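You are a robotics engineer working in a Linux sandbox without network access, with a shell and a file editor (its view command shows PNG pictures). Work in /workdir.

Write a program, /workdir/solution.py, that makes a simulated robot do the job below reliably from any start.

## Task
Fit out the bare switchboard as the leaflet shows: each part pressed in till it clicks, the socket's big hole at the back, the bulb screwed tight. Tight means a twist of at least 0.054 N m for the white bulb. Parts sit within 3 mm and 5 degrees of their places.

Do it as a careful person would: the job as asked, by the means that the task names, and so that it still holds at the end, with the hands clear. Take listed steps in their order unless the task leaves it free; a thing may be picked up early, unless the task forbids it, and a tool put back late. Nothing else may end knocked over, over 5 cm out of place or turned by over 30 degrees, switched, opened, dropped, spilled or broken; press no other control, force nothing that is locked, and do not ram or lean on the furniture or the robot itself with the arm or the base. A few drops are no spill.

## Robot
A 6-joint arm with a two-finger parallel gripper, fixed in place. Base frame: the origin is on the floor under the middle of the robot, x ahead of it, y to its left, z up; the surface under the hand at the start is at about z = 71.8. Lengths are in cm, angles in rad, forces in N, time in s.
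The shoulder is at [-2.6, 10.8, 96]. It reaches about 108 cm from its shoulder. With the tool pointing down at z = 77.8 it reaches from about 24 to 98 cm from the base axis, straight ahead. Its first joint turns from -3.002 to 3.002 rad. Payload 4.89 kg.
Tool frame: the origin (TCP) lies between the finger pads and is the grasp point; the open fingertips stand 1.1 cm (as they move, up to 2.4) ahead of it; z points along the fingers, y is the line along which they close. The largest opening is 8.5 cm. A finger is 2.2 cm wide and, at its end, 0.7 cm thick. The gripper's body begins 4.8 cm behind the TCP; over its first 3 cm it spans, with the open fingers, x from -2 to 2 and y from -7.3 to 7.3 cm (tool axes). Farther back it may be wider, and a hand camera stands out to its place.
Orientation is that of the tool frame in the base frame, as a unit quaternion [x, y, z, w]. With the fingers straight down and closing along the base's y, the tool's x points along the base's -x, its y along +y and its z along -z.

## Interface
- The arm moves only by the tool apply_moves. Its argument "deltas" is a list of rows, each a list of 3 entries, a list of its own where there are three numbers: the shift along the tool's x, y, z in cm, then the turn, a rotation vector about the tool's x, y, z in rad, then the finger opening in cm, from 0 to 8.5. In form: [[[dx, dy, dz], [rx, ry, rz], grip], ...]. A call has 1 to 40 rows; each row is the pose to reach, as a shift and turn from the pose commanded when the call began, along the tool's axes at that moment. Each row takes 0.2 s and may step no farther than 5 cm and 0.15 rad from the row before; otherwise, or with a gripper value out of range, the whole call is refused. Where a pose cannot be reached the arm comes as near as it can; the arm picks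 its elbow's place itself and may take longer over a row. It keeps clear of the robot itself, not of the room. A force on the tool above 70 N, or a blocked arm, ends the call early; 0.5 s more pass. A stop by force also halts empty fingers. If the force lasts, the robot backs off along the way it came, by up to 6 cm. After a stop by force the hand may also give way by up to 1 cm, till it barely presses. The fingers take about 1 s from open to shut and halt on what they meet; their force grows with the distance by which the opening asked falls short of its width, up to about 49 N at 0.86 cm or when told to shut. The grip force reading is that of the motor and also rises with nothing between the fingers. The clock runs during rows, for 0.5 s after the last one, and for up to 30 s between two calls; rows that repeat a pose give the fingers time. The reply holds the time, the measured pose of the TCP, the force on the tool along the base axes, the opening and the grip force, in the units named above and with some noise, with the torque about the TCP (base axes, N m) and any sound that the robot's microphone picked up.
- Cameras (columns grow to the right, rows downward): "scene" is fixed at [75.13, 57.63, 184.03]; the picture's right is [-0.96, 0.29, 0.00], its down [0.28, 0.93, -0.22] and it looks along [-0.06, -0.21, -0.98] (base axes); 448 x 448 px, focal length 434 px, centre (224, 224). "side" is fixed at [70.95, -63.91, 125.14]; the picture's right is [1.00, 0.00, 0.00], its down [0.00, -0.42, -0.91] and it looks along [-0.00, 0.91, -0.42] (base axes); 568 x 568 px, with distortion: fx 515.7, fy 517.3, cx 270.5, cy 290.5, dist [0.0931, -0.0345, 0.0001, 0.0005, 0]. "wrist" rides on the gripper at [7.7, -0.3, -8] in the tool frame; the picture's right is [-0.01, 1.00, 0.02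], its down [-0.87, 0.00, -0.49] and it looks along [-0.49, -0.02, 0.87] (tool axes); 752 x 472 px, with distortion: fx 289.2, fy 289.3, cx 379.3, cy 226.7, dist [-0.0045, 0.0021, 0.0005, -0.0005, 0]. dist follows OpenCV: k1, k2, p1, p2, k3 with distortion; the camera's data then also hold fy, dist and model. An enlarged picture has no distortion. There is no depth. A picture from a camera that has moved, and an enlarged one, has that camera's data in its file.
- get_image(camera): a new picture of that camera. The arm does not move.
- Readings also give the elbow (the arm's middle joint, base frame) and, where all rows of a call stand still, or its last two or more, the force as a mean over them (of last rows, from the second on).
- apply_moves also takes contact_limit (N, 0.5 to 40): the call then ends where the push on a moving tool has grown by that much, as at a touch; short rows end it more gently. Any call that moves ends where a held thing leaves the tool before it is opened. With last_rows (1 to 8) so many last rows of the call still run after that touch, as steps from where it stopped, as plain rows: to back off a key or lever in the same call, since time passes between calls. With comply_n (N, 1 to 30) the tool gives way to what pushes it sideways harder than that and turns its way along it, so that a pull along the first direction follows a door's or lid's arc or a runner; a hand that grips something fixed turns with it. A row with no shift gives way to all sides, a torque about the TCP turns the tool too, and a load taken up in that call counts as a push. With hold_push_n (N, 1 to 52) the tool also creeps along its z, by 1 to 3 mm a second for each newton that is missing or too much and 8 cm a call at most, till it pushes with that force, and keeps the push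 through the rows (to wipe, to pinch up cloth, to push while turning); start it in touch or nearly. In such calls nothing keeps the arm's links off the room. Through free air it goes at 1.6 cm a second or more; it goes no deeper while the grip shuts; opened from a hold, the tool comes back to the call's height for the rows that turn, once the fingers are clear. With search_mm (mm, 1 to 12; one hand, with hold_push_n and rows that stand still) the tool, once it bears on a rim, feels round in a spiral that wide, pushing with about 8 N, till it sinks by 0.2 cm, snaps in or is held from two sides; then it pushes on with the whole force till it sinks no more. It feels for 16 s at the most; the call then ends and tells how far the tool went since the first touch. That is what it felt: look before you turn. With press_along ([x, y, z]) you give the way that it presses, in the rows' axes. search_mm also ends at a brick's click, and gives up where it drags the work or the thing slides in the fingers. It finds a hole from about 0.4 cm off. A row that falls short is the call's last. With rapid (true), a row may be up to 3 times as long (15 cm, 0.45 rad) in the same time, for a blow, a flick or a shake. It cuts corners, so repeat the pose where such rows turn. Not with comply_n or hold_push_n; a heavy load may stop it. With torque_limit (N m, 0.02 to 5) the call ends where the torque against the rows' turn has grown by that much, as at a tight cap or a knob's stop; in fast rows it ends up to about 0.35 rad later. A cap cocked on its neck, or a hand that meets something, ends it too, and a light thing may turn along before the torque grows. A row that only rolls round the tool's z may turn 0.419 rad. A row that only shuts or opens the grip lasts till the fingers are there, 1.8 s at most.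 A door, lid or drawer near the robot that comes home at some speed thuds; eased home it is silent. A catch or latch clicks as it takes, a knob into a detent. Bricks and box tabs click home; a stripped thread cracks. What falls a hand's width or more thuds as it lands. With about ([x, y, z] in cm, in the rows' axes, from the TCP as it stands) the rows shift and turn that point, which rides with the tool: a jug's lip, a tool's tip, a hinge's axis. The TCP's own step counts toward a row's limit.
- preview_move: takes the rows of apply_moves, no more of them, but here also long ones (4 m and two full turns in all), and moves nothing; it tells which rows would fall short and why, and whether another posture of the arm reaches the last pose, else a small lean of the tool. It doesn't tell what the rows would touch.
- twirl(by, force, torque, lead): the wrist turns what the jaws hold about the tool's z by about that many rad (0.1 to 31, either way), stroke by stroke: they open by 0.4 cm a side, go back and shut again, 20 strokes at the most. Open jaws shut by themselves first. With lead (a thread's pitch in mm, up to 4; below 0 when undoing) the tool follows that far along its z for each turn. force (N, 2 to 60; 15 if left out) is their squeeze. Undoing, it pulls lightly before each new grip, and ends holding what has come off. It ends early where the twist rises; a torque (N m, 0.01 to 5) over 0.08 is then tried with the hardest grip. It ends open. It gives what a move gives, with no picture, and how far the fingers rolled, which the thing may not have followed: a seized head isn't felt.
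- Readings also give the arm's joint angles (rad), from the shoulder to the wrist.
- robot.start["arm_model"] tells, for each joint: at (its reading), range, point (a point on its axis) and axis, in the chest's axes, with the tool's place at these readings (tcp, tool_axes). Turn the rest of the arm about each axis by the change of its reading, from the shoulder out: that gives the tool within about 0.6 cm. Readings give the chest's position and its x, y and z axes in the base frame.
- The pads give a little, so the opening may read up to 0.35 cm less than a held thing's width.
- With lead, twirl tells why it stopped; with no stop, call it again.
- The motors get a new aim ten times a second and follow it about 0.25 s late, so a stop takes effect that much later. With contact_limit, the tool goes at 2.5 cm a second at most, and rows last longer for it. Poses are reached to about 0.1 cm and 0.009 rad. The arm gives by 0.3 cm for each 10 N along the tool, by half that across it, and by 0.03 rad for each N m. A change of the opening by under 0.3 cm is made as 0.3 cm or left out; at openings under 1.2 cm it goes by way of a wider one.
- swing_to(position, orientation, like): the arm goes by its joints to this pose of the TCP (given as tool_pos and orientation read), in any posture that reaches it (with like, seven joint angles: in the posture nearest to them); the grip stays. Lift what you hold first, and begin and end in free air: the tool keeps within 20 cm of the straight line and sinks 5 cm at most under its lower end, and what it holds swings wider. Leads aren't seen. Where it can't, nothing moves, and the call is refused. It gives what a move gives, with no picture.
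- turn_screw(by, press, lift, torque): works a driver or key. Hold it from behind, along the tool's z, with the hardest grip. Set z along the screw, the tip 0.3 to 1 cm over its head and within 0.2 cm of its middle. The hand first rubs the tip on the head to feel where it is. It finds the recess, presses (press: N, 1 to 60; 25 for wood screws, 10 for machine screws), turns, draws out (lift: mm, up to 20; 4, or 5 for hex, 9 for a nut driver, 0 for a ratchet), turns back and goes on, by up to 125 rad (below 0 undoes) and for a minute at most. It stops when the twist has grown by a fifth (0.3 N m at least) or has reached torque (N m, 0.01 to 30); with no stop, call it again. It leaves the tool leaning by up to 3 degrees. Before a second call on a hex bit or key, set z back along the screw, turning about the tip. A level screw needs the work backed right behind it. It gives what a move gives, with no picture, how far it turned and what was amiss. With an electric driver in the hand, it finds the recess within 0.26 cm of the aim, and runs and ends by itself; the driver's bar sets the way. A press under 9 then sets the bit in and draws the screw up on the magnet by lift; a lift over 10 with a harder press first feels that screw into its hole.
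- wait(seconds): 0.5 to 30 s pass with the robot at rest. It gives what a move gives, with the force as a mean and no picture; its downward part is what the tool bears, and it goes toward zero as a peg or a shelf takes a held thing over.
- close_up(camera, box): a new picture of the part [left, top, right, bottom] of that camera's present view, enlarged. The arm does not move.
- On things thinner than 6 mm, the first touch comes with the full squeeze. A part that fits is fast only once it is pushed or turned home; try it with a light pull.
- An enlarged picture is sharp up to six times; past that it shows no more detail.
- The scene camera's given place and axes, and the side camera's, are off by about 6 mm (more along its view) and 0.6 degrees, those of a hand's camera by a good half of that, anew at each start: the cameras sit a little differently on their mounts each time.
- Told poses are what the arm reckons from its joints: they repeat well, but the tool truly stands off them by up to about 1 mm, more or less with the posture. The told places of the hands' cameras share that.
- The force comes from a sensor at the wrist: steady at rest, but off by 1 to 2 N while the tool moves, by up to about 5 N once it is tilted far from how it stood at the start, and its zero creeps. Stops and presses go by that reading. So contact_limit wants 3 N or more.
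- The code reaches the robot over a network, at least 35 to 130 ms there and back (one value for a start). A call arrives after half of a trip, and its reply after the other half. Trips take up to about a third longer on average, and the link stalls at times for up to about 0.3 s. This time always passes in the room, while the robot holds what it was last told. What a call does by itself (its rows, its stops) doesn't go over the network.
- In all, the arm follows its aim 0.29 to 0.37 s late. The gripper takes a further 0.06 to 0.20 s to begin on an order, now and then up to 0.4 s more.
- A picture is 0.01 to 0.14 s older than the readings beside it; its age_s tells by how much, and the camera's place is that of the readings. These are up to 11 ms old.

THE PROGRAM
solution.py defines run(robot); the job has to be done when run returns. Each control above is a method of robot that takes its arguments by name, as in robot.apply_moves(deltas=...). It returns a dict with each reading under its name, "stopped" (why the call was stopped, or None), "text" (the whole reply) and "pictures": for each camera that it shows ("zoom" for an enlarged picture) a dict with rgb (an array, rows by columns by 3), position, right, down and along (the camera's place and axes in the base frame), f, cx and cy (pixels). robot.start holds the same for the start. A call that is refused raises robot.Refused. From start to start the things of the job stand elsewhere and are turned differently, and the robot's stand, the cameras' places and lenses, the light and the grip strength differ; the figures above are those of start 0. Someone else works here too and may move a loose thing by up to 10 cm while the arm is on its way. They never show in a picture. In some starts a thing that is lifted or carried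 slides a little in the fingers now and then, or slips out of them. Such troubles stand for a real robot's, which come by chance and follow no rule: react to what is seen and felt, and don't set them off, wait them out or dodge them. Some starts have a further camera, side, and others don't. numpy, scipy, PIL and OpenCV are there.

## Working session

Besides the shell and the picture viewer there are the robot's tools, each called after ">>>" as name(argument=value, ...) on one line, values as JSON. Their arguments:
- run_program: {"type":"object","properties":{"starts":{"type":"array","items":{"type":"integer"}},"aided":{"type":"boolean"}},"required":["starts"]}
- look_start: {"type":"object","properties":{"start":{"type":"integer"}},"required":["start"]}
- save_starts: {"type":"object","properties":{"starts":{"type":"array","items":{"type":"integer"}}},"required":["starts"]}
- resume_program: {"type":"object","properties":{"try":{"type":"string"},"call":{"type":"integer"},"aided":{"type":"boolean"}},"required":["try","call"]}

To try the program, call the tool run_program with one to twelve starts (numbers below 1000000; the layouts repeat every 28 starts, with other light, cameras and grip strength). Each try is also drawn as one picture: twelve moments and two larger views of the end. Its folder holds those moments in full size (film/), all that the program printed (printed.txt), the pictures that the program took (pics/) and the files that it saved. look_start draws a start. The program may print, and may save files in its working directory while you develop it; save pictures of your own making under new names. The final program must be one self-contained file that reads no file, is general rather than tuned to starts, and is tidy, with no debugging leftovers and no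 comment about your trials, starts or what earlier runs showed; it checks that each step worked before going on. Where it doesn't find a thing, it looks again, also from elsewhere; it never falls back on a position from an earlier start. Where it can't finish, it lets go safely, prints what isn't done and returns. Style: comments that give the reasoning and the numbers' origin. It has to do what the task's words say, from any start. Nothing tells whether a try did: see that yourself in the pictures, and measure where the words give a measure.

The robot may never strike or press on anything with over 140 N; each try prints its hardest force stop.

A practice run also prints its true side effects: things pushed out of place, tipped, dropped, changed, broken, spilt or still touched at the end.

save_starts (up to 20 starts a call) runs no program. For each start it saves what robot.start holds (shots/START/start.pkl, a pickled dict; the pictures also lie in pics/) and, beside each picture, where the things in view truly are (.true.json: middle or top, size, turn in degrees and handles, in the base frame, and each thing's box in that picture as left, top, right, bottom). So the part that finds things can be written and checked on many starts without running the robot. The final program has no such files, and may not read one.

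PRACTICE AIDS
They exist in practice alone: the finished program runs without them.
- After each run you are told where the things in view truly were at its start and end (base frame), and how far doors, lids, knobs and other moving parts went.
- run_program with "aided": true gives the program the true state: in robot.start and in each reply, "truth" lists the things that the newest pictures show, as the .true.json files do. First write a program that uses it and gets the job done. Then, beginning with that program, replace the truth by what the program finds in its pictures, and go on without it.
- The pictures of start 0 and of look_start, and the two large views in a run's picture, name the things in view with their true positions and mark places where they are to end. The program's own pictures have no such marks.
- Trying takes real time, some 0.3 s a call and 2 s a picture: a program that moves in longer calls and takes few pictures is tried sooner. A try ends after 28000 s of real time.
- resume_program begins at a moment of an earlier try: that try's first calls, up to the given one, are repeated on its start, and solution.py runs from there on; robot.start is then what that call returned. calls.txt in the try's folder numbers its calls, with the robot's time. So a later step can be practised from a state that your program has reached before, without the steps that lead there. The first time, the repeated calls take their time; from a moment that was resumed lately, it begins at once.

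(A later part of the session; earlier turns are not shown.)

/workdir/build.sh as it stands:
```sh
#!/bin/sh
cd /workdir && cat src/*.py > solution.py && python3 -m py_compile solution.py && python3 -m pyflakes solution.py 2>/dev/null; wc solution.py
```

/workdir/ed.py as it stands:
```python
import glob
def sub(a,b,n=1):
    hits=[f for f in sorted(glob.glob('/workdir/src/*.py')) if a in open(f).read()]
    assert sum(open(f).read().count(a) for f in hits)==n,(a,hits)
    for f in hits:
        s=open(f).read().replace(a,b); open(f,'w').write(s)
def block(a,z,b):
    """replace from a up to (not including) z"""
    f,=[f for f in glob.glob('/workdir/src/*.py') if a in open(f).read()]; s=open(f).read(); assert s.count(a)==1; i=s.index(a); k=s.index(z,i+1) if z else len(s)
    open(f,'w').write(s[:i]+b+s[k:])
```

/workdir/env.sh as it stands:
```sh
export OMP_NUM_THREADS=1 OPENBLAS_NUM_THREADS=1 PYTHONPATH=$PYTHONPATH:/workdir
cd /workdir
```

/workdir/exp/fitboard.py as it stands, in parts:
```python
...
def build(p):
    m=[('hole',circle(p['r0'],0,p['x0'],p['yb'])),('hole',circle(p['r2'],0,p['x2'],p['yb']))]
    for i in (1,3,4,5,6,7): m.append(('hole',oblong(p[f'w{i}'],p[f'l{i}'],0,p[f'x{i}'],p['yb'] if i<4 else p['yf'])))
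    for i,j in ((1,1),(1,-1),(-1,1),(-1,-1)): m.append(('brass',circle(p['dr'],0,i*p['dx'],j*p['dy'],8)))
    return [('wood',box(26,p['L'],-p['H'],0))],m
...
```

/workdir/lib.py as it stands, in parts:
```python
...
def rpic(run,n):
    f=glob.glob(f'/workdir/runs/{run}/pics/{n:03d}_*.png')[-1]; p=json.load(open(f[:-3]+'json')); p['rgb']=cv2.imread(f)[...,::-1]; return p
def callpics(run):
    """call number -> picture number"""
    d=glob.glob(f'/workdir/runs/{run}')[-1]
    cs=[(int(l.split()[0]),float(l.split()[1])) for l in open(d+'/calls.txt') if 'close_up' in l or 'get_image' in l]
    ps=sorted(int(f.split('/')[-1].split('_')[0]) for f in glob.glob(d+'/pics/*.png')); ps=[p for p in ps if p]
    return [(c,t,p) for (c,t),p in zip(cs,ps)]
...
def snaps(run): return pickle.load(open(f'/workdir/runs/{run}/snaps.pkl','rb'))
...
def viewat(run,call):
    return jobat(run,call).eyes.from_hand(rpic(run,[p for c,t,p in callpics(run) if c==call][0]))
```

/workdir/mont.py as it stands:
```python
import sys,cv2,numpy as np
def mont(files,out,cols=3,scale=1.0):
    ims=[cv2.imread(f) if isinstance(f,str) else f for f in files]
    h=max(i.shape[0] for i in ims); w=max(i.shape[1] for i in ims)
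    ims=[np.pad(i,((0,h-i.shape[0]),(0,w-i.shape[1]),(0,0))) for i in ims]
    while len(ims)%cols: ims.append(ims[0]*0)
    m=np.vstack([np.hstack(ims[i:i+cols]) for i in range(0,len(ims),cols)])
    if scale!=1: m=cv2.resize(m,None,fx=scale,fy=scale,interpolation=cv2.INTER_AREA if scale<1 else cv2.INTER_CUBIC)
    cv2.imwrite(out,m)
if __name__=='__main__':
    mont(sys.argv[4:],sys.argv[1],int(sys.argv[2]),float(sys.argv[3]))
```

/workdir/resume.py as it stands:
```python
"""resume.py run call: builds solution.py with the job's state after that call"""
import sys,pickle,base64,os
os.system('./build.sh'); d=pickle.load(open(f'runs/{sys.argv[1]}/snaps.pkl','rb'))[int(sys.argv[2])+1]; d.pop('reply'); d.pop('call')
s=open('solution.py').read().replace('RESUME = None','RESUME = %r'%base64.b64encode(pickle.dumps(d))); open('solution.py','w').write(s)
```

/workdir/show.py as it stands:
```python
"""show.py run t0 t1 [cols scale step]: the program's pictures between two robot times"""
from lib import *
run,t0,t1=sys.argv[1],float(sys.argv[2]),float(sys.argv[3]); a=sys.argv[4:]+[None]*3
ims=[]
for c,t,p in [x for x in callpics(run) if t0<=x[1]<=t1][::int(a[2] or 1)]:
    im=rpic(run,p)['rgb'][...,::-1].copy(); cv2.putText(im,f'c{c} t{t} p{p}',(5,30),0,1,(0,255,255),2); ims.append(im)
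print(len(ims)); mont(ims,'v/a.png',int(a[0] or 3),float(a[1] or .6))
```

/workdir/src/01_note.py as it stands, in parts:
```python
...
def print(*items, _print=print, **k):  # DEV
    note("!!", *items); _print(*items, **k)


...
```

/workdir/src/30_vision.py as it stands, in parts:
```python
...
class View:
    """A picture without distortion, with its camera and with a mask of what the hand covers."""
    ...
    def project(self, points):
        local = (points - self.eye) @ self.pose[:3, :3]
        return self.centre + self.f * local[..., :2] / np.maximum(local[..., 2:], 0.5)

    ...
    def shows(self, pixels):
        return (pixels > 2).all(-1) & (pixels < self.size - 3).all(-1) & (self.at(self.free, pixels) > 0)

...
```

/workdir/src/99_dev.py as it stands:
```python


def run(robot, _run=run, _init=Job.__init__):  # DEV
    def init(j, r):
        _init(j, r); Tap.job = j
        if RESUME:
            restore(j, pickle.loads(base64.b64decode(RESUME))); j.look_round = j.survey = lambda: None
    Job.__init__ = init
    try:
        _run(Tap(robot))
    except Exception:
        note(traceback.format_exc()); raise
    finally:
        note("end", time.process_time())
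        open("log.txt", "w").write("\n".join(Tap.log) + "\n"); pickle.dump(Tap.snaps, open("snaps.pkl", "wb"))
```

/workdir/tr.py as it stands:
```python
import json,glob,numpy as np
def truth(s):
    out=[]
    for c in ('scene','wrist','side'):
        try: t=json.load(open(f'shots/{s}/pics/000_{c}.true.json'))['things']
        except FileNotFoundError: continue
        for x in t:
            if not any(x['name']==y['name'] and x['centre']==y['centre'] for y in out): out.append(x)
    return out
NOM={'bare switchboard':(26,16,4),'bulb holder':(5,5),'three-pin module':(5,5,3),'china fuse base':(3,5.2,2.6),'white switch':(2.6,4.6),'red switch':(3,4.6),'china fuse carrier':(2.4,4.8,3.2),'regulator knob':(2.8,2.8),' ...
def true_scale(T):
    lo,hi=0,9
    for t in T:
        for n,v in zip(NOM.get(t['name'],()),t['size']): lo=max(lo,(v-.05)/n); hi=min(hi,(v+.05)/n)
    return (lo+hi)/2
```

>>> run_program(starts=[0,2,4,7,10,11,13,19,23,26])

```text
start 0: the program ran to its end; ended at 909 s after 483 calls; force stops 0; side effects: none; picture: runs/013_start0/film.png
truly, at the start (base frame, cm): bare switchboard middle [69.4, 37.1, 73.7], turned -31.0 degrees; bulb holder middle [43.6, 61.9, 74.5], turned -55.0 degrees; three-pin module middle [47.6, 74.9, 74.0], turned -175.0 degrees; china fuse base middle [45.9, 54.1, 73.8], turned 121.0 degrees; pilot lamp middle [40.6, 51.1, 73.6], turned -44.0 degrees; white switch middle [31.2, 59.1, 73.2], turned 35.0 degrees; white switch middle [46.4, 47.6, 74.0], turned 136.0 degrees; fan regulator middle [39.2, 68.3, 74.2], turned -55.0 degrees; red switch middle [53.1, 50.0, 74.0], turned 32.0 degrees; china fuse carrier middle [53.3, 60.4, 74.1], turned 123.0 degrees; regulator knob middle [36.5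, 60.8, 73.5], turned 100.0 degrees; blue adaptor middle [49.1, 66.6, 74.3], turned -55.0 degrees; white bulb middle [62.4, 59.3, 73.6], turned 160.0 degrees; fittings board middle [45.8, 59.8, 72.7], turned -55.0 degrees
truly, at the end (base frame, cm): bare switchboard middle [69.4, 37.1, 73.7], turned -31.0 degrees; bulb holder middle [64.3, 43.9, 76.2], turned -84.0 degrees; three-pin module middle [77.9, 35.7, 75.7], turned -31.0 degrees; china fuse base middle [69.5, 40.8, 75.5], turned 149.0 degrees; pilot lamp middle [73.2, 38.6, 75.6], turned -154.0 degrees; white switch middle [63.3, 36.4, 75.6], turned -31.0 degrees; white switch middle [59.5, 38.7, 75.6], turned 149.0 degrees; fan regulator middle [68.7, 33.2, 75.8], turned -121.0 degrees; red switch middle [83.2, 22.0, 73.5], turned -125.0 degrees; china fuse carrier middle [53.3, 60.4, 74.1], turned 123.0 degrees; regulator knob middle [36.5, 60.8, 73.5], turned 100.0 degrees; blue adaptor middle [49.1, 66.6, 74.3], turned -55.0 degrees; white bulb middle [62.4, 59.3, 73.6], turned 160.0 degrees; blue jar lid middle [94.2, 46.3, 83.7], turned -61.0 degrees; turmeric jar middle [94.2, 46.3, 77.9], turned -61.0 degrees; power key middle [96.8, 59.3, 89.7], slid to -0.0 (shut 0.0, open 0.2)
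truly, parts that move: matchbox tray slides from 0 (shut) to 34 (open) mm: 0 at the start, 0 to 0 on the way, 0 at the end; minus key slides from 0 (shut) to 2 (open) mm: -0 at the start, -0 to -0 on the way, -0 at the end; power key slides from 0 (shut) to 2 (open) mm: -0 at the start, -0 to -0 on the way, -0 at the end; brass gas spindle turns from 0 (shut) to 160 (open) degrees: 0 at the start, 0 to 0 on the way, 0 at the end; plus key slides from 0 (shut) to 2 (open) mm: -0 at the start, -0 to -0 on the way, -0 at the end; black gas knob turns from 0 (shut) to 160 (open) degrees: 0 at the start, 0 to 0 on the way, 0 at the end
Trying again: the bulb holder is no longer where it was.
Looking for the bulb holder.
Trying again: stopped on the way: stopped in row 12: the held thing left the tool; the commanded pose is now the measured one.
The red switch has slipped out of the fingers.
Looking for the red switch.
Looking for the red switch.
Looking for the red switch.
Giving up: the red switch is nowhere to be seen.
Not fitted: red switch, fuse carrier, knob, adaptor, bulb.

start 2: the program ran to its end; ended at 415 s after 222 calls; force stops 0; side effects: none; picture: runs/013_start2/film.png
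truly, at the start (base frame, cm): bare switchboard middle [67.6, 43.3, 74.7], turned -38.0 degrees; bulb holder middle [37.8, 65.3, 75.5], turned 163.0 degrees; three-pin module middle [38.0, 81.1, 75.0], turned 76.0 degrees; china fuse base middle [41.0, 56.7, 74.8], turned -100.0 degrees; pilot lamp middle [37.5, 48.9, 73.8], turned 106.0 degrees; white switch middle [29.3, 68.1, 75.0], turned -14.0 degrees; white switch middle [44.5, 46.7, 75.0], turned 120.0 degrees; fan regulator middle [34.3, 71.0, 75.2], turned -61.0 degrees; red switch middle [49.2, 51.8, 75.0], turned -179.0 degrees; china fuse carrier middle [54.0, 67.7, 74.3], turned 49.0 degrees; regulator knob middle [34.1, 59.7, 74.5], turned -131.0 degrees; blue adaptor middle [43.3, 71.3, 75.3], turned -44.0 degrees; white bulb middle [53.8, 61.2, 77.0], turned 66.0 degrees
truly, at the end (base frame, cm): bare switchboard middle [67.6, 43.3, 74.7], turned -38.0 degrees; bulb holder middle [63.3, 50.8, 77.2], turned 110.0 degrees; three-pin module middle [75.8, 40.8, 76.7], turned -38.0 degrees; china fuse base middle [68.1, 47.0, 76.5], turned -38.0 degrees; pilot lamp middle [41.6, 55.6, 75.0], turned -171.0 degrees; white switch middle [29.3, 68.1, 75.0], turned -14.0 degrees; white switch middle [44.5, 46.7, 75.0], turned 120.0 degrees; fan regulator middle [34.3, 71.0, 75.2], turned -61.0 degrees; red switch middle [49.2, 51.8, 75.0], turned -179.0 degrees; china fuse carrier middle [54.0, 67.7, 74.3], turned 49.0 degrees; regulator knob middle [34.1, 59.7, 74.5], turned -131.0 degrees; blue adaptor middle [43.3, 71.3, 75.3], turned -44.0 degrees; white bulb middle [53.8, 61.2, 77.0], turned 66.0 degrees; fittings board middle [41.4, 63.9, 73.7], turned -44.0 degrees; matchbox middle [55.3, 82.2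, 73.5], turned 8.0 degrees; matchbox tray middle [55.3, 82.2, 73.4], slid to 0.0 (shut 0.0, open 3.4)
truly, parts that move: matchbox tray slides from 0 (shut) to 34 (open) mm: 0 at the start, 0 to 0 on the way, 0 at the end
Looking for the pilot lamp.
Looking for the pilot lamp.
Looking for the pilot lamp.
Giving up: the pilot lamp is nowhere to be seen.
Not fitted: pilot lamp, white switch, white switch, regulator, red switch, fuse carrier, knob, adaptor, bulb.

start 4: the program ran to its end; ended at 825 s after 469 calls; force stops 0; side effects: none; picture: runs/013_start4/film.png
truly, at the start (base frame, cm): bare switchboard middle [79.2, 37.3, 74.5], turned -62.0 degrees; bulb holder middle [41.9, 58.0, 75.3], turned 62.0 degrees; three-pin module middle [49.4, 71.9, 74.1], turned -38.0 degrees; china fuse base middle [55.6, 41.9, 74.6], turned -167.0 degrees; pilot lamp middle [59.0, 62.1, 73.9], turned 20.0 degrees; white switch middle [34.9, 54.3, 74.8], turned -15.0 degrees; white switch middle [52.6, 49.0, 74.8], turned -142.0 degrees; fan regulator middle [49.5, 55.9, 75.0], turned -83.0 degrees; red switch middle [60.4, 44.6, 74.8], turned 66.0 degrees; china fuse carrier middle [45.6, 40.4, 73.8], turned -115.0 degrees; regulator knob middle [41.7, 68.2, 73.5], turned 140.0 degrees; blue adaptor middle [53.2, 61.0, 75.1], turned -40.0 degrees; white bulb middle [64.2, 51.5, 76.8], turned 126.0 degrees; fittings board middle [51.7, 53.4, 73.5], turned -40.0 degrees
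truly, at the end (base frame, cm): bare switchboard middle [79.5, 36.9, 74.5], turned -62.0 degrees; bulb holder middle [78.7, 45.5, 77.0], turned 44.0 degrees; three-pin module middle [86.1, 31.3, 76.5], turned -63.0 degrees; china fuse base middle [81.5, 40.1, 76.3], turned 118.0 degrees; pilot lamp middle [83.5, 36.2, 76.5], turned -74.0 degrees; white switch middle [74.0, 39.5, 76.5], turned -62.0 degrees; white switch middle [71.9, 43.5, 76.5], turned 118.0 degrees; fan regulator middle [76.9, 33.9, 76.7], turned -152.0 degrees; red switch middle [79.9, 28.1, 76.5], turned 118.0 degrees; china fuse carrier middle [81.5, 40.1, 78.1], turned 118.0 degrees; regulator knob middle [76.9, 33.9, 78.3], turned 33.0 degrees; blue adaptor middle [86.2, 31.4, 78.3], turned -62.0 degrees; white bulb middle [78.7, 45.5, 80.9], turned -64.0 degrees; minus key middle [92.8, 66.2, 90.6], slid to -0.0 (shut 0.0, open 0.2); plus key middle [98.8, 59.5, 90.6], slid to -0.0 (shut 0.0, open 0.2); power key middle [100.9, 56.0, 90.5], slid to -0.0 (shut 0.0, open 0.2)
truly, parts that move: power key slides from 0 (shut) to 2 (open) mm: -0 at the start, -0 to -0 on the way, -0 at the end; matchbox tray slides from 0 (shut) to 34 (open) mm: 0 at the start, 0 to 0 on the way, 0 at the end; minus key slides from 0 (shut) to 2 (open) mm: -0 at the start, -0 to -0 on the way, -0 at the end; plus key slides from 0 (shut) to 2 (open) mm: -0 at the start, -0 to -0 on the way, -0 at the end
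All parts are fitted, and the bulb is tight.

start 7: the program ran to its end; ended at 1024 s after 637 calls; force stops 0; side effects: none; picture: runs/013_start7/film.png
truly, at the start (base frame, cm): bare switchboard middle [83.1, 45.3, 74.5], turned -59.0 degrees; bulb holder middle [51.3, 80.0, 75.4], turned -57.0 degrees; three-pin module middle [46.7, 72.2, 74.8], turned -57.0 degrees; china fuse base middle [60.4, 61.0, 74.6], turned 118.0 degrees; pilot lamp middle [50.1, 62.4, 74.3], turned 129.0 degrees; white switch middle [38.6, 69.3, 74.7], turned 76.0 degrees; white switch middle [55.3, 50.2, 74.7], turned -84.0 degrees; fan regulator middle [53.1, 68.4, 75.0], turned -47.0 degrees; red switch middle [63.8, 56.7, 74.7], turned 106.0 degrees; china fuse carrier middle [62.4, 50.3, 74.5], turned 139.0 degrees; regulator knob middle [68.6, 69.5, 73.8], turned -170.0 degrees; blue adaptor middle [57.8, 73.3, 75.1], turned -46.0 degrees; white bulb middle [69.0, 61.4, 77.0], turned -90.0 degrees
truly, at the end (base frame, cm): bare switchboard middle [82.2, 44.6, 74.5], turned -58.0 degrees; bulb holder middle [80.5, 54.1, 77.3], turned -41.0 degrees; three-pin module middle [90.0, 38.9, 76.7], turned -58.0 degrees; china fuse base middle [84.2, 48.3, 76.5], turned 122.0 degrees; pilot lamp middle [86.7, 44.2, 76.6], turned 140.0 degrees; white switch middle [75.8, 47.0, 76.6], turned 122.0 degrees; white switch middle [73.1, 51.3, 76.6], turned -58.0 degrees; fan regulator middle [79.5, 41.0, 76.9], turned -59.0 degrees; red switch middle [83.4, 34.8, 76.6], turned -58.0 degrees; china fuse carrier middle [54.4, 51.1, 74.9], turned 58.0 degrees; regulator knob middle [68.7, 69.6, 73.8], turned -170.0 degrees; blue adaptor middle [57.9,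 73.3, 75.1], turned -46.0 degrees; white bulb middle [69.0, 61.4, 77.0], turned -90.0 degrees; blue jar lid middle [102.6, 53.6, 84.2], turned -44.0 degrees; eggshell half middle [94.3, 55.0, 73.5], turned -105.0 degrees; turmeric jar middle [102.6, 53.6, 78.5], turned -44.0 degrees
truly, parts that move: matchbox tray slides from 0 (shut) to 38 (open) mm: 0 at the start, 0 to 0 on the way, 0 at the end
Trying again: the red switch is no longer where it was.
Trying again: the red switch is not, or no longer, rightly in the fingers.
Trying again: stopped on the way: stopped in row 6: the held thing left the tool; the commanded pose is now the measured one.
The red switch has slipped out of the fingers.
Looking for the red switch.
Giving up: the fuse carrier could not be fitted.
Trying again: the switchboard can't be gripped.
Not fitted: fuse carrier, knob, adaptor, bulb.

start 10: the program ran to its end; ended at 1262 s after 623 calls; force stops 0; side effects: none; picture: runs/013_start10/film.png
truly, at the start (base frame, cm): bare switchboard middle [82.2, 34.0, 74.3], turned -55.0 degrees; bulb holder middle [48.7, 66.4, 75.2], turned -150.0 degrees; three-pin module middle [38.4, 59.4, 74.4], turned 100.0 degrees; china fuse base middle [55.9, 46.9, 74.4], turned 79.0 degrees; pilot lamp middle [60.3, 40.8, 74.2], turned 106.0 degrees; white switch middle [41.6, 51.4, 74.6], turned -28.0 degrees; white switch middle [57.1, 38.2, 74.6], turned 121.0 degrees; fan regulator middle [52.5, 52.5, 74.8], turned 106.0 degrees; red switch middle [64.5, 42.3, 74.6], turned 40.0 degrees; china fuse carrier middle [50.2, 44.4, 74.3], turned -169.0 degrees; regulator knob middle [46.1, 50.8, 74.1], turned 43.0 degrees; blue adaptor middle [60.7, 63.4, 74.1],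 turned -135.0 degrees; white bulb middle [65.9, 61.9, 74.2], turned -68.0 degrees
truly, at the end (base frame, cm): bare switchboard middle [82.2, 34.0, 74.3], turned -55.0 degrees; bulb holder middle [80.2, 42.7, 76.9], turned 169.0 degrees; three-pin module middle [89.6, 29.1, 76.4], turned -55.0 degrees; china fuse base middle [83.8, 37.5, 76.2], turned 125.0 degrees; pilot lamp middle [86.3, 33.8, 76.3], turned 98.0 degrees; white switch middle [73.5, 39.8, 76.3], turned -55.0 degrees; white switch middle [76.1, 36.0, 76.3], turned 125.0 degrees; fan regulator middle [79.8, 30.6, 76.5], turned 35.0 degrees; red switch middle [83.7, 25.1, 76.3], turned -55.0 degrees; china fuse carrier middle [83.8, 37.5, 78.0], turned 125.0 degrees; regulator knob middle [79.8, 30.7, 78.2], turned 16.0 degrees; blue adaptor middle [67.4, 49.4, 75.3], turned -66.0 degrees; white bulb middle [65.9, 60.9, 74.2], turned -23.0 degrees; switchboard leaflet middle [102.7, 5.7, 84.7], turned -52.0 degrees; eggshell half middle [94.7, 38.5, 73.6], turned -121.0 degrees; fittings board middle [53.9, 52.1, 73.2], turned -43.0 degrees
truly, parts that move: matchbox tray slides from 0 (shut) to 35 (open) mm: 0 at the start, 0 to 0 on the way, 0 at the end; brass gas spindle turns from 0 (shut) to 160 (open) degrees: 0 at the start, 0 to 0 on the way, 0 at the end; plus key slides from 0 (shut) to 2 (open) mm: -0 at the start, -0 to -0 on the way, -0 at the end; minus key slides from 0 (shut) to 2 (open) mm: -0 at the start, -0 to -0 on the way, -0 at the end; black gas knob turns from 0 (shut) to 160 (open) degrees: 0 at the start, 0 to 0 on the way, 0 at the end; power key slides from 0 (shut) to 2 (open) mm: -0 at the start, -0 to -0 on the way, -0 at the end
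Looking for the adaptor.
Looking for the adaptor.
Looking for the adaptor.
Giving up: the adaptor is nowhere to be seen.
Not fitted: adaptor, bulb.

start 11: the program ran to its end; ended at 14 s after 11 calls; force stops 0; side effects: none; picture: runs/013_start11/film.png
truly, at the start (base frame, cm): bare switchboard middle [77.8, 38.1, 73.6], turned -48.0 degrees; bulb holder middle [50.9, 72.0, 74.5], turned -158.0 degrees; three-pin module middle [55.6, 80.4, 73.7], turned -118.0 degrees; china fuse base middle [61.5, 52.2, 73.8], turned 123.0 degrees; pilot lamp middle [52.9, 53.6, 73.5], turned 126.0 degrees; white switch middle [44.0, 68.8, 73.9], turned 125.0 degrees; white switch middle [55.9, 47.2, 73.9], turned -16.0 degrees; fan regulator middle [51.3, 63.7, 74.1], turned -156.0 degrees; red switch middle [58.6, 57.8, 73.9], turned 144.0 degrees; china fuse carrier middle [59.2, 41.8, 72.9], turned -7.0 degrees; regulator knob middle [48.3, 56.9, 73.4], turned -177.0 degrees; blue adaptor middle [60.1, 68.4, 74.2], turned -61.0 degrees; white bulb middle [69.5, 68.3, 73.5], turned -95.0 degrees
truly, at the end (base frame, cm): bare switchboard middle [77.8, 38.1, 73.6], turned -48.0 degrees; bulb holder middle [50.9, 72.0, 74.5], turned -158.0 degrees; three-pin module middle [55.6, 80.4, 73.7], turned -118.0 degrees; china fuse base middle [61.5, 52.2, 73.8], turned 123.0 degrees; pilot lamp middle [52.9, 53.6, 73.5], turned 126.0 degrees; white switch middle [44.0, 68.8, 73.9], turned 125.0 degrees; white switch middle [55.9, 47.2, 73.9], turned -16.0 degrees; fan regulator middle [51.3, 63.7, 74.1], turned -156.0 degrees; red switch middle [58.6, 57.8, 73.9], turned 144.0 degrees; china fuse carrier middle [59.2, 41.8, 72.9], turned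 -7.0 degrees; regulator knob middle [48.3, 56.9, 73.4], turned -177.0 degrees; blue adaptor middle [60.1, 68.4, 74.2], turned -61.0 degrees; white bulb middle [69.5, 68.3, 73.5], turned -95.0 degrees
Giving up: the leaflet was not found.
Not fitted: bulb holder, socket, fuse base, pilot lamp, white switch, white switch, regulator, red switch, fuse carrier, knob, adaptor, bulb.

start 13: the program ran to its end; ended at 841 s after 484 calls; force stops 0; side effects: none; picture: runs/013_start13/film.png
truly, at the start (base frame, cm): bare switchboard middle [75.0, 41.3, 74.3], turned -141.0 degrees; bulb holder middle [50.8, 72.1, 75.2], turned -11.0 degrees; three-pin module middle [56.0, 80.7, 74.6], turned 120.0 degrees; china fuse base middle [57.0, 59.5, 74.4], turned 100.0 degrees; pilot lamp middle [44.7, 55.3, 73.7], turned -156.0 degrees; white switch middle [39.4, 67.5, 74.6], turned -164.0 degrees; white switch middle [56.5, 46.3, 74.6], turned -89.0 degrees; fan regulator middle [55.3, 65.4, 74.8], turned -179.0 degrees; red switch middle [60.3, 54.5, 74.6], turned 122.0 degrees; china fuse carrier middle [65.1, 63.6, 74.7], turned 124.0 degrees; regulator knob middle [44.3, 61.0, 74.0], turned -177.0 degrees; blue adaptor middle [60.4, 70.8, 74.9], turned -53.0 degrees; white bulb middle [69.6, 56.8, 76.9], turned 93.0 degrees
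truly, at the end (base frame, cm): 
truly, parts that move: matchbox tray slides from 0 (shut) to 37 (open) mm: 0 at the start, 0 to 0 on the way, 0 at the end
Trying again: the knob is not home yet.
All parts are fitted, and the bulb is tight.

start 19: the program ran to its end; ended at 750 s after 444 calls; force stops 0; side effects: none; picture: runs/013_start19/film.png
truly, at the start (base frame, cm): bare switchboard middle [63.7, 45.3, 73.4], turned -34.0 degrees; bulb holder middle [38.4, 70.8, 74.3], turned -79.0 degrees; three-pin module middle [36.1, 88.9, 73.4], turned -177.0 degrees; china fuse base middle [45.0, 65.2, 73.5], turned 160.0 degrees; pilot lamp middle [32.9, 65.7, 73.2], turned 34.0 degrees; white switch middle [25.6, 68.8, 73.7], turned -107.0 degrees; white switch middle [46.4, 54.5, 73.7], turned -55.0 degrees; fan regulator middle [29.2, 75.3, 73.9], turned -28.0 degrees; red switch middle [50.7, 60.9, 73.7], turned -110.0 degrees; china fuse carrier middle [48.1, 71.8, 73.8], turned 141.0 degrees; regulator knob middle [33.7, 61.9, 73.1], turned -129.0 degrees; blue adaptor middle [44.2, 82.7, 73.2], turned -60.0 degrees; white bulb middle [54.1, 67.0, 75.8], turned -91.0 degrees
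truly, at the end (base frame, cm): bare switchboard middle [63.8, 45.3, 73.4], turned -34.0 degrees; bulb holder middle [58.5, 53.1, 76.1], turned -98.0 degrees; three-pin module middle [72.9, 43.3, 75.5], turned -34.0 degrees; china fuse base middle [64.0, 49.4, 75.3], turned 146.0 degrees; pilot lamp middle [67.9, 46.7, 75.5], turned 110.0 degrees; white switch middle [53.0, 47.7, 75.5], turned -34.0 degrees; white switch middle [57.1, 44.9, 75.5], turned -34.0 degrees; fan regulator middle [62.7, 41.1, 75.7], turned -124.0 degrees; red switch middle [68.6, 37.1, 75.5], turned 146.0 degrees; china fuse carrier middle [64.0, 49.4, 77.3], turned 146.0 degrees; regulator knob middle [62.7, 41.1, 77.4], turned -133.0 degrees; blue adaptor middle [72.9, 43.5, 77.5], turned -34.0 degrees; white bulb middle [58.5, 53.1, 80.3], turned 43.0 degrees; fittings board middle [40.5, 68.9, 72.2], turned -39.0 degrees; eggshell half middle [75.7, 65.3, 72.5], turned -151.0 degrees; eggshell half middle [76.1, 70.0, 72.5], turned 156.0 degrees
truly, parts that move: matchbox tray slides from 0 (shut) to 38 (open) mm: 0 at the start, 0 to 0 on the way, 0 at the end; black gas knob turns from 0 (shut) to 160 (open) degrees: 0 at the start, 0 to 0 on the way, 0 at the end; brass gas spindle turns from 0 (shut) to 160 (open) degrees: 0 at the start, 0 to 0 on the way, 0 at the end
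All parts are fitted, and the bulb is tight.

start 23: the program ran to its end; ended at 796 s after 494 calls; force stops 1, the hardest at 70 N; side effects: none; picture: runs/013_start23/film.png
truly, at the start (base frame, cm): bare switchboard middle [77.5, 55.4, 73.3], turned -48.0 degrees; bulb holder middle [35.7, 74.5, 74.2], turned 170.0 degrees; three-pin module middle [39.9, 82.0, 73.6], turned -60.0 degrees; china fuse base middle [47.6, 66.3, 73.4], turned 70.0 degrees; pilot lamp middle [44.0, 59.7, 73.6], turned 33.0 degrees; white switch middle [31.6, 68.3, 73.6], turned 35.0 degrees; white switch middle [48.0, 58.0, 73.6], turned 0.0 degrees; fan regulator middle [40.9, 70.2, 73.8], turned -41.0 degrees; red switch middle [55.0, 63.7, 73.6], turned 144.0 degrees; china fuse carrier middle [54.3, 73.8, 73.7], turned 146.0 degrees; regulator knob middle [30.2, 76.8, 72.3], turned 19.0 degrees; blue adaptor middle [53.6, 84.0, 72.8], turned 14.0 degrees; white bulb middle [63.6, 74.2, 73.7], turned 99.0 degrees
truly, at the end (base frame, cm): bare switchboard middle [77.2, 55.4, 73.3], turned -47.0 degrees; bulb holder middle [73.9, 64.1, 76.1], turned 143.0 degrees; three-pin module middle [85.6, 51.4, 75.5], turned -48.0 degrees; china fuse base middle [78.4, 59.2, 75.3], turned 133.0 degrees; pilot lamp middle [81.5, 55.8, 75.4], turned 30.0 degrees; white switch middle [70.6, 56.5, 75.4], turned -47.0 degrees; white switch middle [67.3, 60.1, 75.4], turned -47.0 degrees; fan regulator middle [75.2, 51.5, 75.7], turned -48.0 degrees; red switch middle [80.0, 46.3, 75.4], turned 133.0 degrees; china fuse carrier middle [78.4, 59.2, 77.2], turned 133.0 degrees; regulator knob middle [75.2, 51.5, 77.4], turned -104.0 degrees; blue adaptor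 middle [53.6, 84.0, 72.8], turned 14.0 degrees; white bulb middle [63.6, 74.2, 73.7], turned 99.0 degrees; blue jar lid middle [98.3, 61.3, 83.1], turned -23.0 degrees; eggshell half middle [85.3, 68.0, 72.5], turned -124.0 degrees; spent match middle [89.8, 61.0, 71.4], turned -8.0 degrees
truly, parts that move: matchbox tray slides from 0 (shut) to 35 (open) mm: 0 at the start, 0 to 0 on the way, 0 at the end
Trying again: the red switch is no longer where it was.
Trying again: there is no way to grip the adaptor.
Trying again: there is no free spot on the tray.
Trying again: there is no free spot on the tray.
Trying again: there is no free spot on the tray.
Trying again: there is no way to grip the adaptor.
Trying again: there is no free spot on the tray.
Trying again: there is no free spot on the tray.
Trying again: there is no way to grip the adaptor.
Trying again: there is no free spot on the tray.
Trying again: there is no free spot on the tray.
Trying again: there is no free spot on the tray.
Trying again: there is no free spot on the tray.
Trying again: there is no free spot on the tray.
Trying again: there is no free spot on the tray.
Giving up: the adaptor could not be fitted.
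Not fitted: adaptor, bulb.

start 26: the program ran to its end; ended at 1639 s after 1017 calls; force stops 0; side effects: none; picture: runs/013_start26/film.png
truly, at the start (base frame, cm): bare switchboard middle [79.7, 35.7, 74.2], turned -57.0 degrees; bulb holder middle [50.8, 63.7, 75.0], turned 156.0 degrees; three-pin module middle [53.1, 80.0, 74.4], turned 11.0 degrees; china fuse base middle [58.6, 53.7, 74.3], turned -149.0 degrees; pilot lamp middle [50.1, 55.8, 74.1], turned 110.0 degrees; white switch middle [38.3, 69.5, 74.3], turned -103.0 degrees; white switch middle [53.1, 49.8, 74.5], turned 86.0 degrees; fan regulator middle [43.8, 75.1, 74.5], turned 114.0 degrees; red switch middle [54.5, 59.1, 74.5], turned 52.0 degrees; china fuse carrier middle [59.5, 41.1, 73.5], turned -58.0 degrees; regulator knob middle [45.1, 61.4, 74.0], turned 145.0 degrees; blue adaptor middle [58.2, 70.1, 74.8], turned -60.0 degrees; white bulb middle [68.9, 65.0, 74.1], turned 16.0 degrees
truly, at the end (base frame, cm): bare switchboard middle [79.3, 35.7, 74.2], turned -57.0 degrees; bulb holder middle [77.7, 44.0, 76.7], turned 174.0 degrees; three-pin module middle [86.3, 30.8, 76.2], turned -57.0 degrees; china fuse base middle [81.0, 39.0, 76.0], turned -57.0 degrees; pilot lamp middle [83.3, 35.4, 76.1], turned -168.0 degrees; white switch middle [73.6, 37.7, 76.1], turned -57.0 degrees; white switch middle [71.2, 41.4, 76.1], turned 123.0 degrees; fan regulator middle [77.0, 32.5, 76.3], turned 33.0 degrees; red switch middle [80.5, 27.1, 76.1], turned 123.0 degrees; china fuse carrier middle [81.0, 39.0, 77.8], turned 123.0 degrees; regulator knob middle [77.0, 32.5, 77.9], turned 123.0 degrees; blue adaptor middle [86.3, 30.8, 78.0], turned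 -57.0 degrees; white bulb middle [51.9, 48.9, 76.3], turned -61.0 degrees; fittings board middle [54.3, 63.6, 73.2], turned -60.0 degrees; eggshell half middle [92.4, 47.3, 73.5], turned -107.0 degrees
truly, parts that move: matchbox tray slides from 0 (shut) to 39 (open) mm: 0 at the start, 0 to 0 on the way, 0 at the end
Trying again: the fuse carrier does not enter its seat.
Trying again: the switchboard is no longer where it was.
Trying again: the switchboard is no longer where it was.
Trying again: the switchboard is no longer where it was.
Trying again: the switchboard is no longer where it was.
Trying again: the switchboard is no longer where it was.
Trying again: the switchboard is no longer where it was.
Trying again: the switchboard is no longer where it was.
Trying again: the switchboard is no longer where it was.
Trying again: the switchboard is no longer where it was.
Trying again: the bulb is not, or no longer, rightly in the fingers.
The bulb has slipped out of the fingers.
Looking for the bulb.
Looking for the bulb.
Looking for the bulb.
Trying again: no place to look from.
Looking for the bulb.
Looking for the bulb.
Looking for the bulb.
Trying again: no place to look from.
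Looking for the bulb.
Looking for the bulb.
Looking for the bulb.
Trying again: no place to look from.
Looking for the bulb.
Looking for the bulb.
Looking for the bulb.
Trying again: no place to look from.
Giving up: the bulb could not be fitted.
Not fitted: bulb.
```

```bash
cd /workdir
cat > lg <<'E'
#!/bin/sh
# lg run pattern n
grep -A$3 -m1 "$2" runs/$1/log.txt | sed 's/  */ /g; s/; the commanded.*//; s/np.float64//g; s/\x27//g' | cut -c1-${4:-130}
E
chmod +x lg; ./lg 013_start0 "== red" 30; echo; ./lg 013_start2 "== pilot" 22; echo; cat runs/013_start11/log.txt
```

```text
283 == red switch 415.8 46.66
287 seen [(red switch, 0.85, 0)] 0
287 plan True 1.26 [0. 0.] 4.3 5.5
289 last look 0.95 [-0.01 0.01 0. ]
292 grip 4.3 4.29 47.5 [ 0.44 -0.45 0.67]
295 held 0.86 0.86 [-0.02 -0.01 -0.01] [ 0. 0. -0.1]
296 stop: stopped in row 12: the held thing left the tool
296 !! Trying again: stopped on the way: stopped in row 12: the held thing left the tool
297 !! The red switch has slipped out of the fingers.
300 board 0.82 [-0.01 -0.02 -0. ]
300 !! Looking for the red switch.
302 board 0.83 [ 0.01 0. -0. ]
306 seen [] 2
310 seen [] 4
314 seen [] 4
318 seen [] 4
322 seen [(bulb, 0.84, 76)] 1
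326 seen [] 1
330 seen [] 5
334 seen [] 7
338 seen [] 4
342 seen [] 0
346 seen [] 10
350 seen [] 0
354 seen [] 5
358 seen [] 0
358 !! Looking for the red switch.
360 board 0.82 [-0. -0.03 0. ]
362 tray 0.92 [45.77 59.68 71.72] -0.96
364 tray 0.94 [45.79 59.69 71.75] -0.96
368 seen [(adaptor, 0.98, 0), (bulb, 0.86, 75), (fuse carrier, 0.8, 0), (knob, 0.93, 0)] 0

128 == pilot lamp 214.0 33.9
132 seen [(pilot lamp, 0.82, 89), (white switch, 0.88, 0)] 0
132 plan False 3.25 [29.04 60. ] 1.98 3.18
134 last look 0.92 [-0. -0.01 0. ]
137 grip 1.98 1.95 52.7 [-0.41 0.09 0. ]
140 held 0.91 0.91 [0.02 0.02 0.01] [ 0. -0. 0.]
142 held 0.93 0.93 [ 0.01 0. -0. ] [-0. -0. -0.]
144 stop: stopped in row 8: the force on the tool changed by as much as was asked
144 set down [ 0.01 -0.03 0.06] 0.0 60.22
151 seen [(knob, 0.96, 0)] 1
151 !! Looking for the pilot lamp.
153 board 0.92 [0.02 0.01 0. ]
157 seen [(knob, 0.97, 0), (white switch, 0.89, 0), (red switch, 0.91, 0), (pilot lamp, 0.94, 0)] 0
161 seen [(knob, 0.97, 0)] 1
161 !! Looking for the pilot lamp.
163 board 0.94 [-0. 0. -0.]
165 tray 0.82 [41.52 63.89 72.74] -0.76
167 tray 0.86 [41.48 63.84 72.82] -0.76
171 seen [(regulator, 0.93, 0), (bulb, 0.96, 0), (white switch, 0.67, 0), (white switch, 0.92, 0)] 5
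175 seen [(white switch, 0.88, 0), (red switch, 0.9, 0), (pilot lamp, 0.87, 0), (white switch, 0.91, 0), (knob, 0.97, 0)] 0
179 seen [(knob, 0.97, 0)] 1
179 !! Looking for the pilot lamp.
181 board 0.92 [-0.01 -0.04 0. ]

4 leaflet 0.29 [59.75 34.2  71.8 ] -0.87 0.93
6 leaflet 0.39 [37.09 57.4  71.73] -0.87 1.02
8 leaflet 0.07 [55.69  4.3  71.8 ] -2.63 1.1
10 leaflet 0.32 [52.8  42.39 71.8 ] -0.87 0.89
10 !! Giving up: the leaflet was not found.
11 !! Not fitted: bulb holder, socket, fuse base, pilot lamp, white switch, white switch, regulator, red switch, fuse carrier, knob, adaptor, bulb.
11 end 8.63
```

```bash
cd /workdir && . ./env.sh && cat > showc.py <<'E'
"""showc.py cols scale run:call,call ... """
from lib import *
ims=[]
for a in sys.argv[3:]:
    run,cs=a.split(':'); m={c:p for c,t,p in callpics(run)}
    for c in cs.split(','):
        im=rpic(run,m[int(c)])['rgb'][...,::-1].copy(); cv2.putText(im,f'{run} c{c}',(5,30),0,1,(0,255,255),2); ims.append(im)
mont(ims,'v/a.png',int(sys.argv[1]),float(sys.argv[2]))
E
python3 showc.py 3 0.6 013_start11:2,4,8 013_start2:149,151,157 013_start0:304,306,300; cat > exp/x.py <<'E'
from lib import *
for c,t,p in callpics('013_start0'):
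    if 300<c<360:
        v=View(rpic('013_start0',p)); px=v.project(np.array([83.2,22,73.5]))
        if v.shows(px): print(c,px)
S=snaps('013_start0'); print(S[296]['reply']['tool_pos'],S[296]['board'][:3,3],S[296]['leaflet'][1][:4])
E
python3 exp/x.py
```

```text
302 [ 54.02 296.45]
304 [146.72 331.32]
306 [188.01 332.11]
312 [146.31 102.5 ]
314 [65.87 63.08]
316 [552.79 291.68]
318 [571.66 286.29]
324 [538.61 460.53]
326 [627.81 460.84]
332 [678.42  38.14]
334 [478.79  54.66]
[74.34, 29.75, 83.22] [69.43 37.06 75.59] [[ 76.36  19.68  71.87]
 [102.    -8.37  72.11]
 [114.9    3.42  72.11]
 [ 89.26  31.47  71.87]]
```

View /workdir/v/a.png

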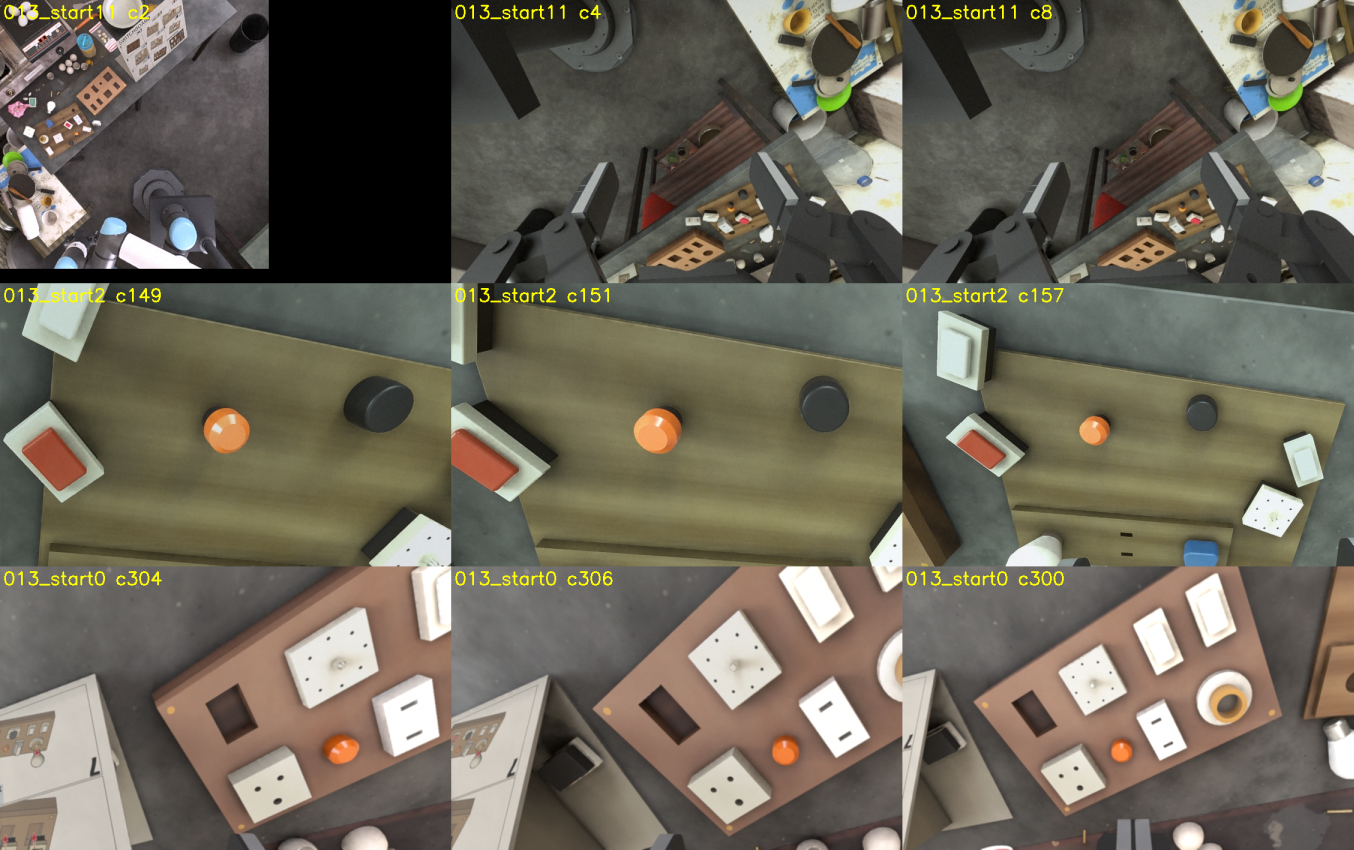

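```bash
cd /workdir && ./lg 013_start7 "== red" 48 | grep -v "last look"; echo; ./lg 013_start10 "== adaptor" 16;  echo; ./lg 013_start23 "== adaptor" 7; grep -B4 -A3 "limit at" runs/013_start23/log.txt | cut -c1-100; echo; ./lg 013_start13 "== knob" 28 100
```

```text
274 == red switch 433.1 43.67
278 seen [(red switch, 0.94, 0)] 0
278 plan True 0.72 [0. 0.] 3.16 4.36
280 !! Trying again: the red switch is no longer where it was.
284 board 0.87 [-0.03 -0.02 0.01]
288 seen [(red switch, 0.96, 0)] 0
292 seen [(red switch, 0.95, 0)] 0
292 plan True 0.73 [0. 0.] 3.16 4.36
297 grip 3.16 3.15 50.4 [-0.23 -0.08 1.09]
300 held 0.91 0.91 [ 0.01 -0.03 0.01] [-0. 0. 0.]
301 !! Trying again: the red switch is not, or no longer, rightly in the fingers.
304 stop: stopped in row 6: the held thing left the tool
304 heard: thud 476.0
304 !! Trying again: stopped on the way: stopped in row 6: the held thing left the tool
305 !! The red switch has slipped out of the fingers.
308 board 0.87 [-0. 0. 0.01]
308 !! Looking for the red switch.
310 board 0.88 [0. 0. 0.01]
314 seen [(red switch, 0.89, 0)] 5
318 seen [(red switch, 0.9, 0)] 4
318 plan True 2.86 [0. 0.] 4.84 6.04
323 grip 4.84 4.83 49.4 [ 1.45 0.02 -0.07]
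326 held 0.78 0.78 [-0.09 -0.02 -0.03] [ 0. 0. -0.]
329 held 0.94 0.94 [-0.02 -0. -0. ] [ 0. 0. -0.1]
330 board 0.97 [ 0.06 -0. 0.01]
333 stop: stopped in row 9: the force on the tool changed by as much as was asked
333 touch 0.23 [-0.02 -0.01] 0.06
342 board 0.8 [-0.01 -0.01 0.01]
344 stop: stopped in row 8: the force on the tool changed by as much as was asked
345 heard: snap 546.5
345 push 20 0.18 [-3.59 -0.45 15.64] None
347 stop: stopped in row 3: the held thing left the tool
353 board 0.79 [ 0.01 0.02 -0. ]
353 seated 0.9 [-0.01 0.02 0.05] [-0. 0. 0.]
353 == fuse carrier 557.9 63.64
357 seen [(fuse carrier, 0.89, 109)] 0
357 plan False 4.34 [61.26 48. ] 5.05 6.25
362 grip 5.05 5.04 48.6 [-0.7 0.23 0.55]
365 held 0.89 0.89 [-0.02 -0.01 -0.01] [ 0.1 0. -0.3]
368 held 0.83 0.83 [ 0. -0.01 -0.01] [ 0. -0. -0.1]
370 stop: stopped in row 9: the force on the tool changed by as much as was asked
370 set down [-0.04 -0.06 0.01] 0.0 48.22
377 seen [(fuse carrier, 0.88, 0)] 0
377 plan False 1.17 [0.19 0. ] 1.47 2.67

425 == adaptor 643.5 76.32
429 seen [(adaptor, 0.95, 0), (bulb, 0.82, 76)] 0
429 plan False 1.34 [0. 0.] 3.53 4.73
431 last look 0.96 [ 0.02 -0.02 0. ]
434 grip 3.53 3.51 49.8 [0.01 0.2 0.35]
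437 held 0.91 0.91 [-0.01 0.02 0. ] [-0. 0. 0.]
439 held 0.92 0.92 [-0. 0.01 -0. ] [ 0. -0. -0.]
441 stop: stopped in row 9: the force on the tool changed by as much as was asked
441 set down [-0.07 -0.06 -0.04] 0.0 0.26
448 seen [] 1
448 !! Looking for the adaptor.
450 board 0.95 [ 0.01 -0.02 0. ]
454 seen [(bulb, 0.84, 75)] 2
458 seen [] 0
462 seen [] 2
466 seen [] 6
470 seen [(bulb, 0.86, 77)] 0

375 == adaptor 577.3 76.03
379 seen [(adaptor, 0.83, 89)] 1
379 !! Trying again: there is no way to grip the adaptor.
383 board 0.8 [-0.02 -0.02 0.02]
387 seen [(adaptor, 0.83, 89)] 1
387 !! Trying again: there is no free spot on the tray.
391 board 0.82 [-0.01 -0. 0.01]
395 seen [(adaptor, 0.76, 88)] 1
75     stop: stopped in row 6: the force on the tool changed by as much as was asked; the commanded 
75     touch 1.15 [-0.01  0.01] 0.03
76     light push 1.06
77     push 20 0.51 [-2.94 -2.16 14.09] None
78     stop: stopped in row 5: the force on the tool passed its limit at 70 N (the readings are from
78     heard: snap 149.2
78     push 30 0.03 [-5.48 -3.14 26.98] stopped in row 5: the force on the tool passed its limit at 
89     board 0.84 [-0.03  0.07 -0.01]
89     seated 0.92 [ 0.02 -0.01  0.08] [-0.  0. -0.]
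89 == socket 161.9 39.69

366 == knob 614.1 76.98
370 seen [(knob, 0.96, 0)] 0
370 plan True 0.06 [0. 0.] 3.01 4.21
372 last look 0.96 [-0. -0. -0.]
375 grip 3.01 3.0 50.9 [ 0.1 -0.19 0.43]
378 held 0.96 0.96 [-0.05 -0.02 -0.02] [ 0. -0. 0.]
380 held 0.99 0.99 [-0.01 -0. -0.01] [0. 0. 0.]
381 board 0.97 [0.02 0.01 0.01]
384 touch 0.15 [0.04 0.02] 0.01
385 push 20 0.13 [-4.4 -1.29 18.16] None
386 heard: snap 644.9
386 push 30 0.01 [-5.07 -2.67 27.78] None
395 board 0.89 [-0.23 -0.21 0. ]
395 seated 0.96 [0.3 0.08 0. ] [ 0. -0. -0.]
395 !! Trying again: the knob is not home yet.
399 board 0.99 [0.24 0.22 0. ]
403 seen [(knob, 0.97, 0)] 1
406 board 0.99 [-0. 0. 0.01]
409 push 20 0.01 [-4.52 -2.09 18.46] None
410 push 30 0.01 [-5.01 -1.63 29.54] None
411 push 40 0.0 [-6.01 -3.1 39.49] None
412 push 52 -0.01 [-6.36 -2.63 51.41] None
421 board 0.89 [-0.18 -0.13 -0. ]
421 seated 0.97 [0.19 0.07 0. ] [ 0. -0. -0.]
421 == adaptor 693.7 81.23
425 seen [(adaptor, 0.99, 0)] 0
425 plan True 0.18 [0.22 0. ] 4.22 5.42
427 last look 0.99 [0.02 0.02 0. ]
430 grip 4.22 4.2 50.7 [ 0.78 -0.02 0.19]
```

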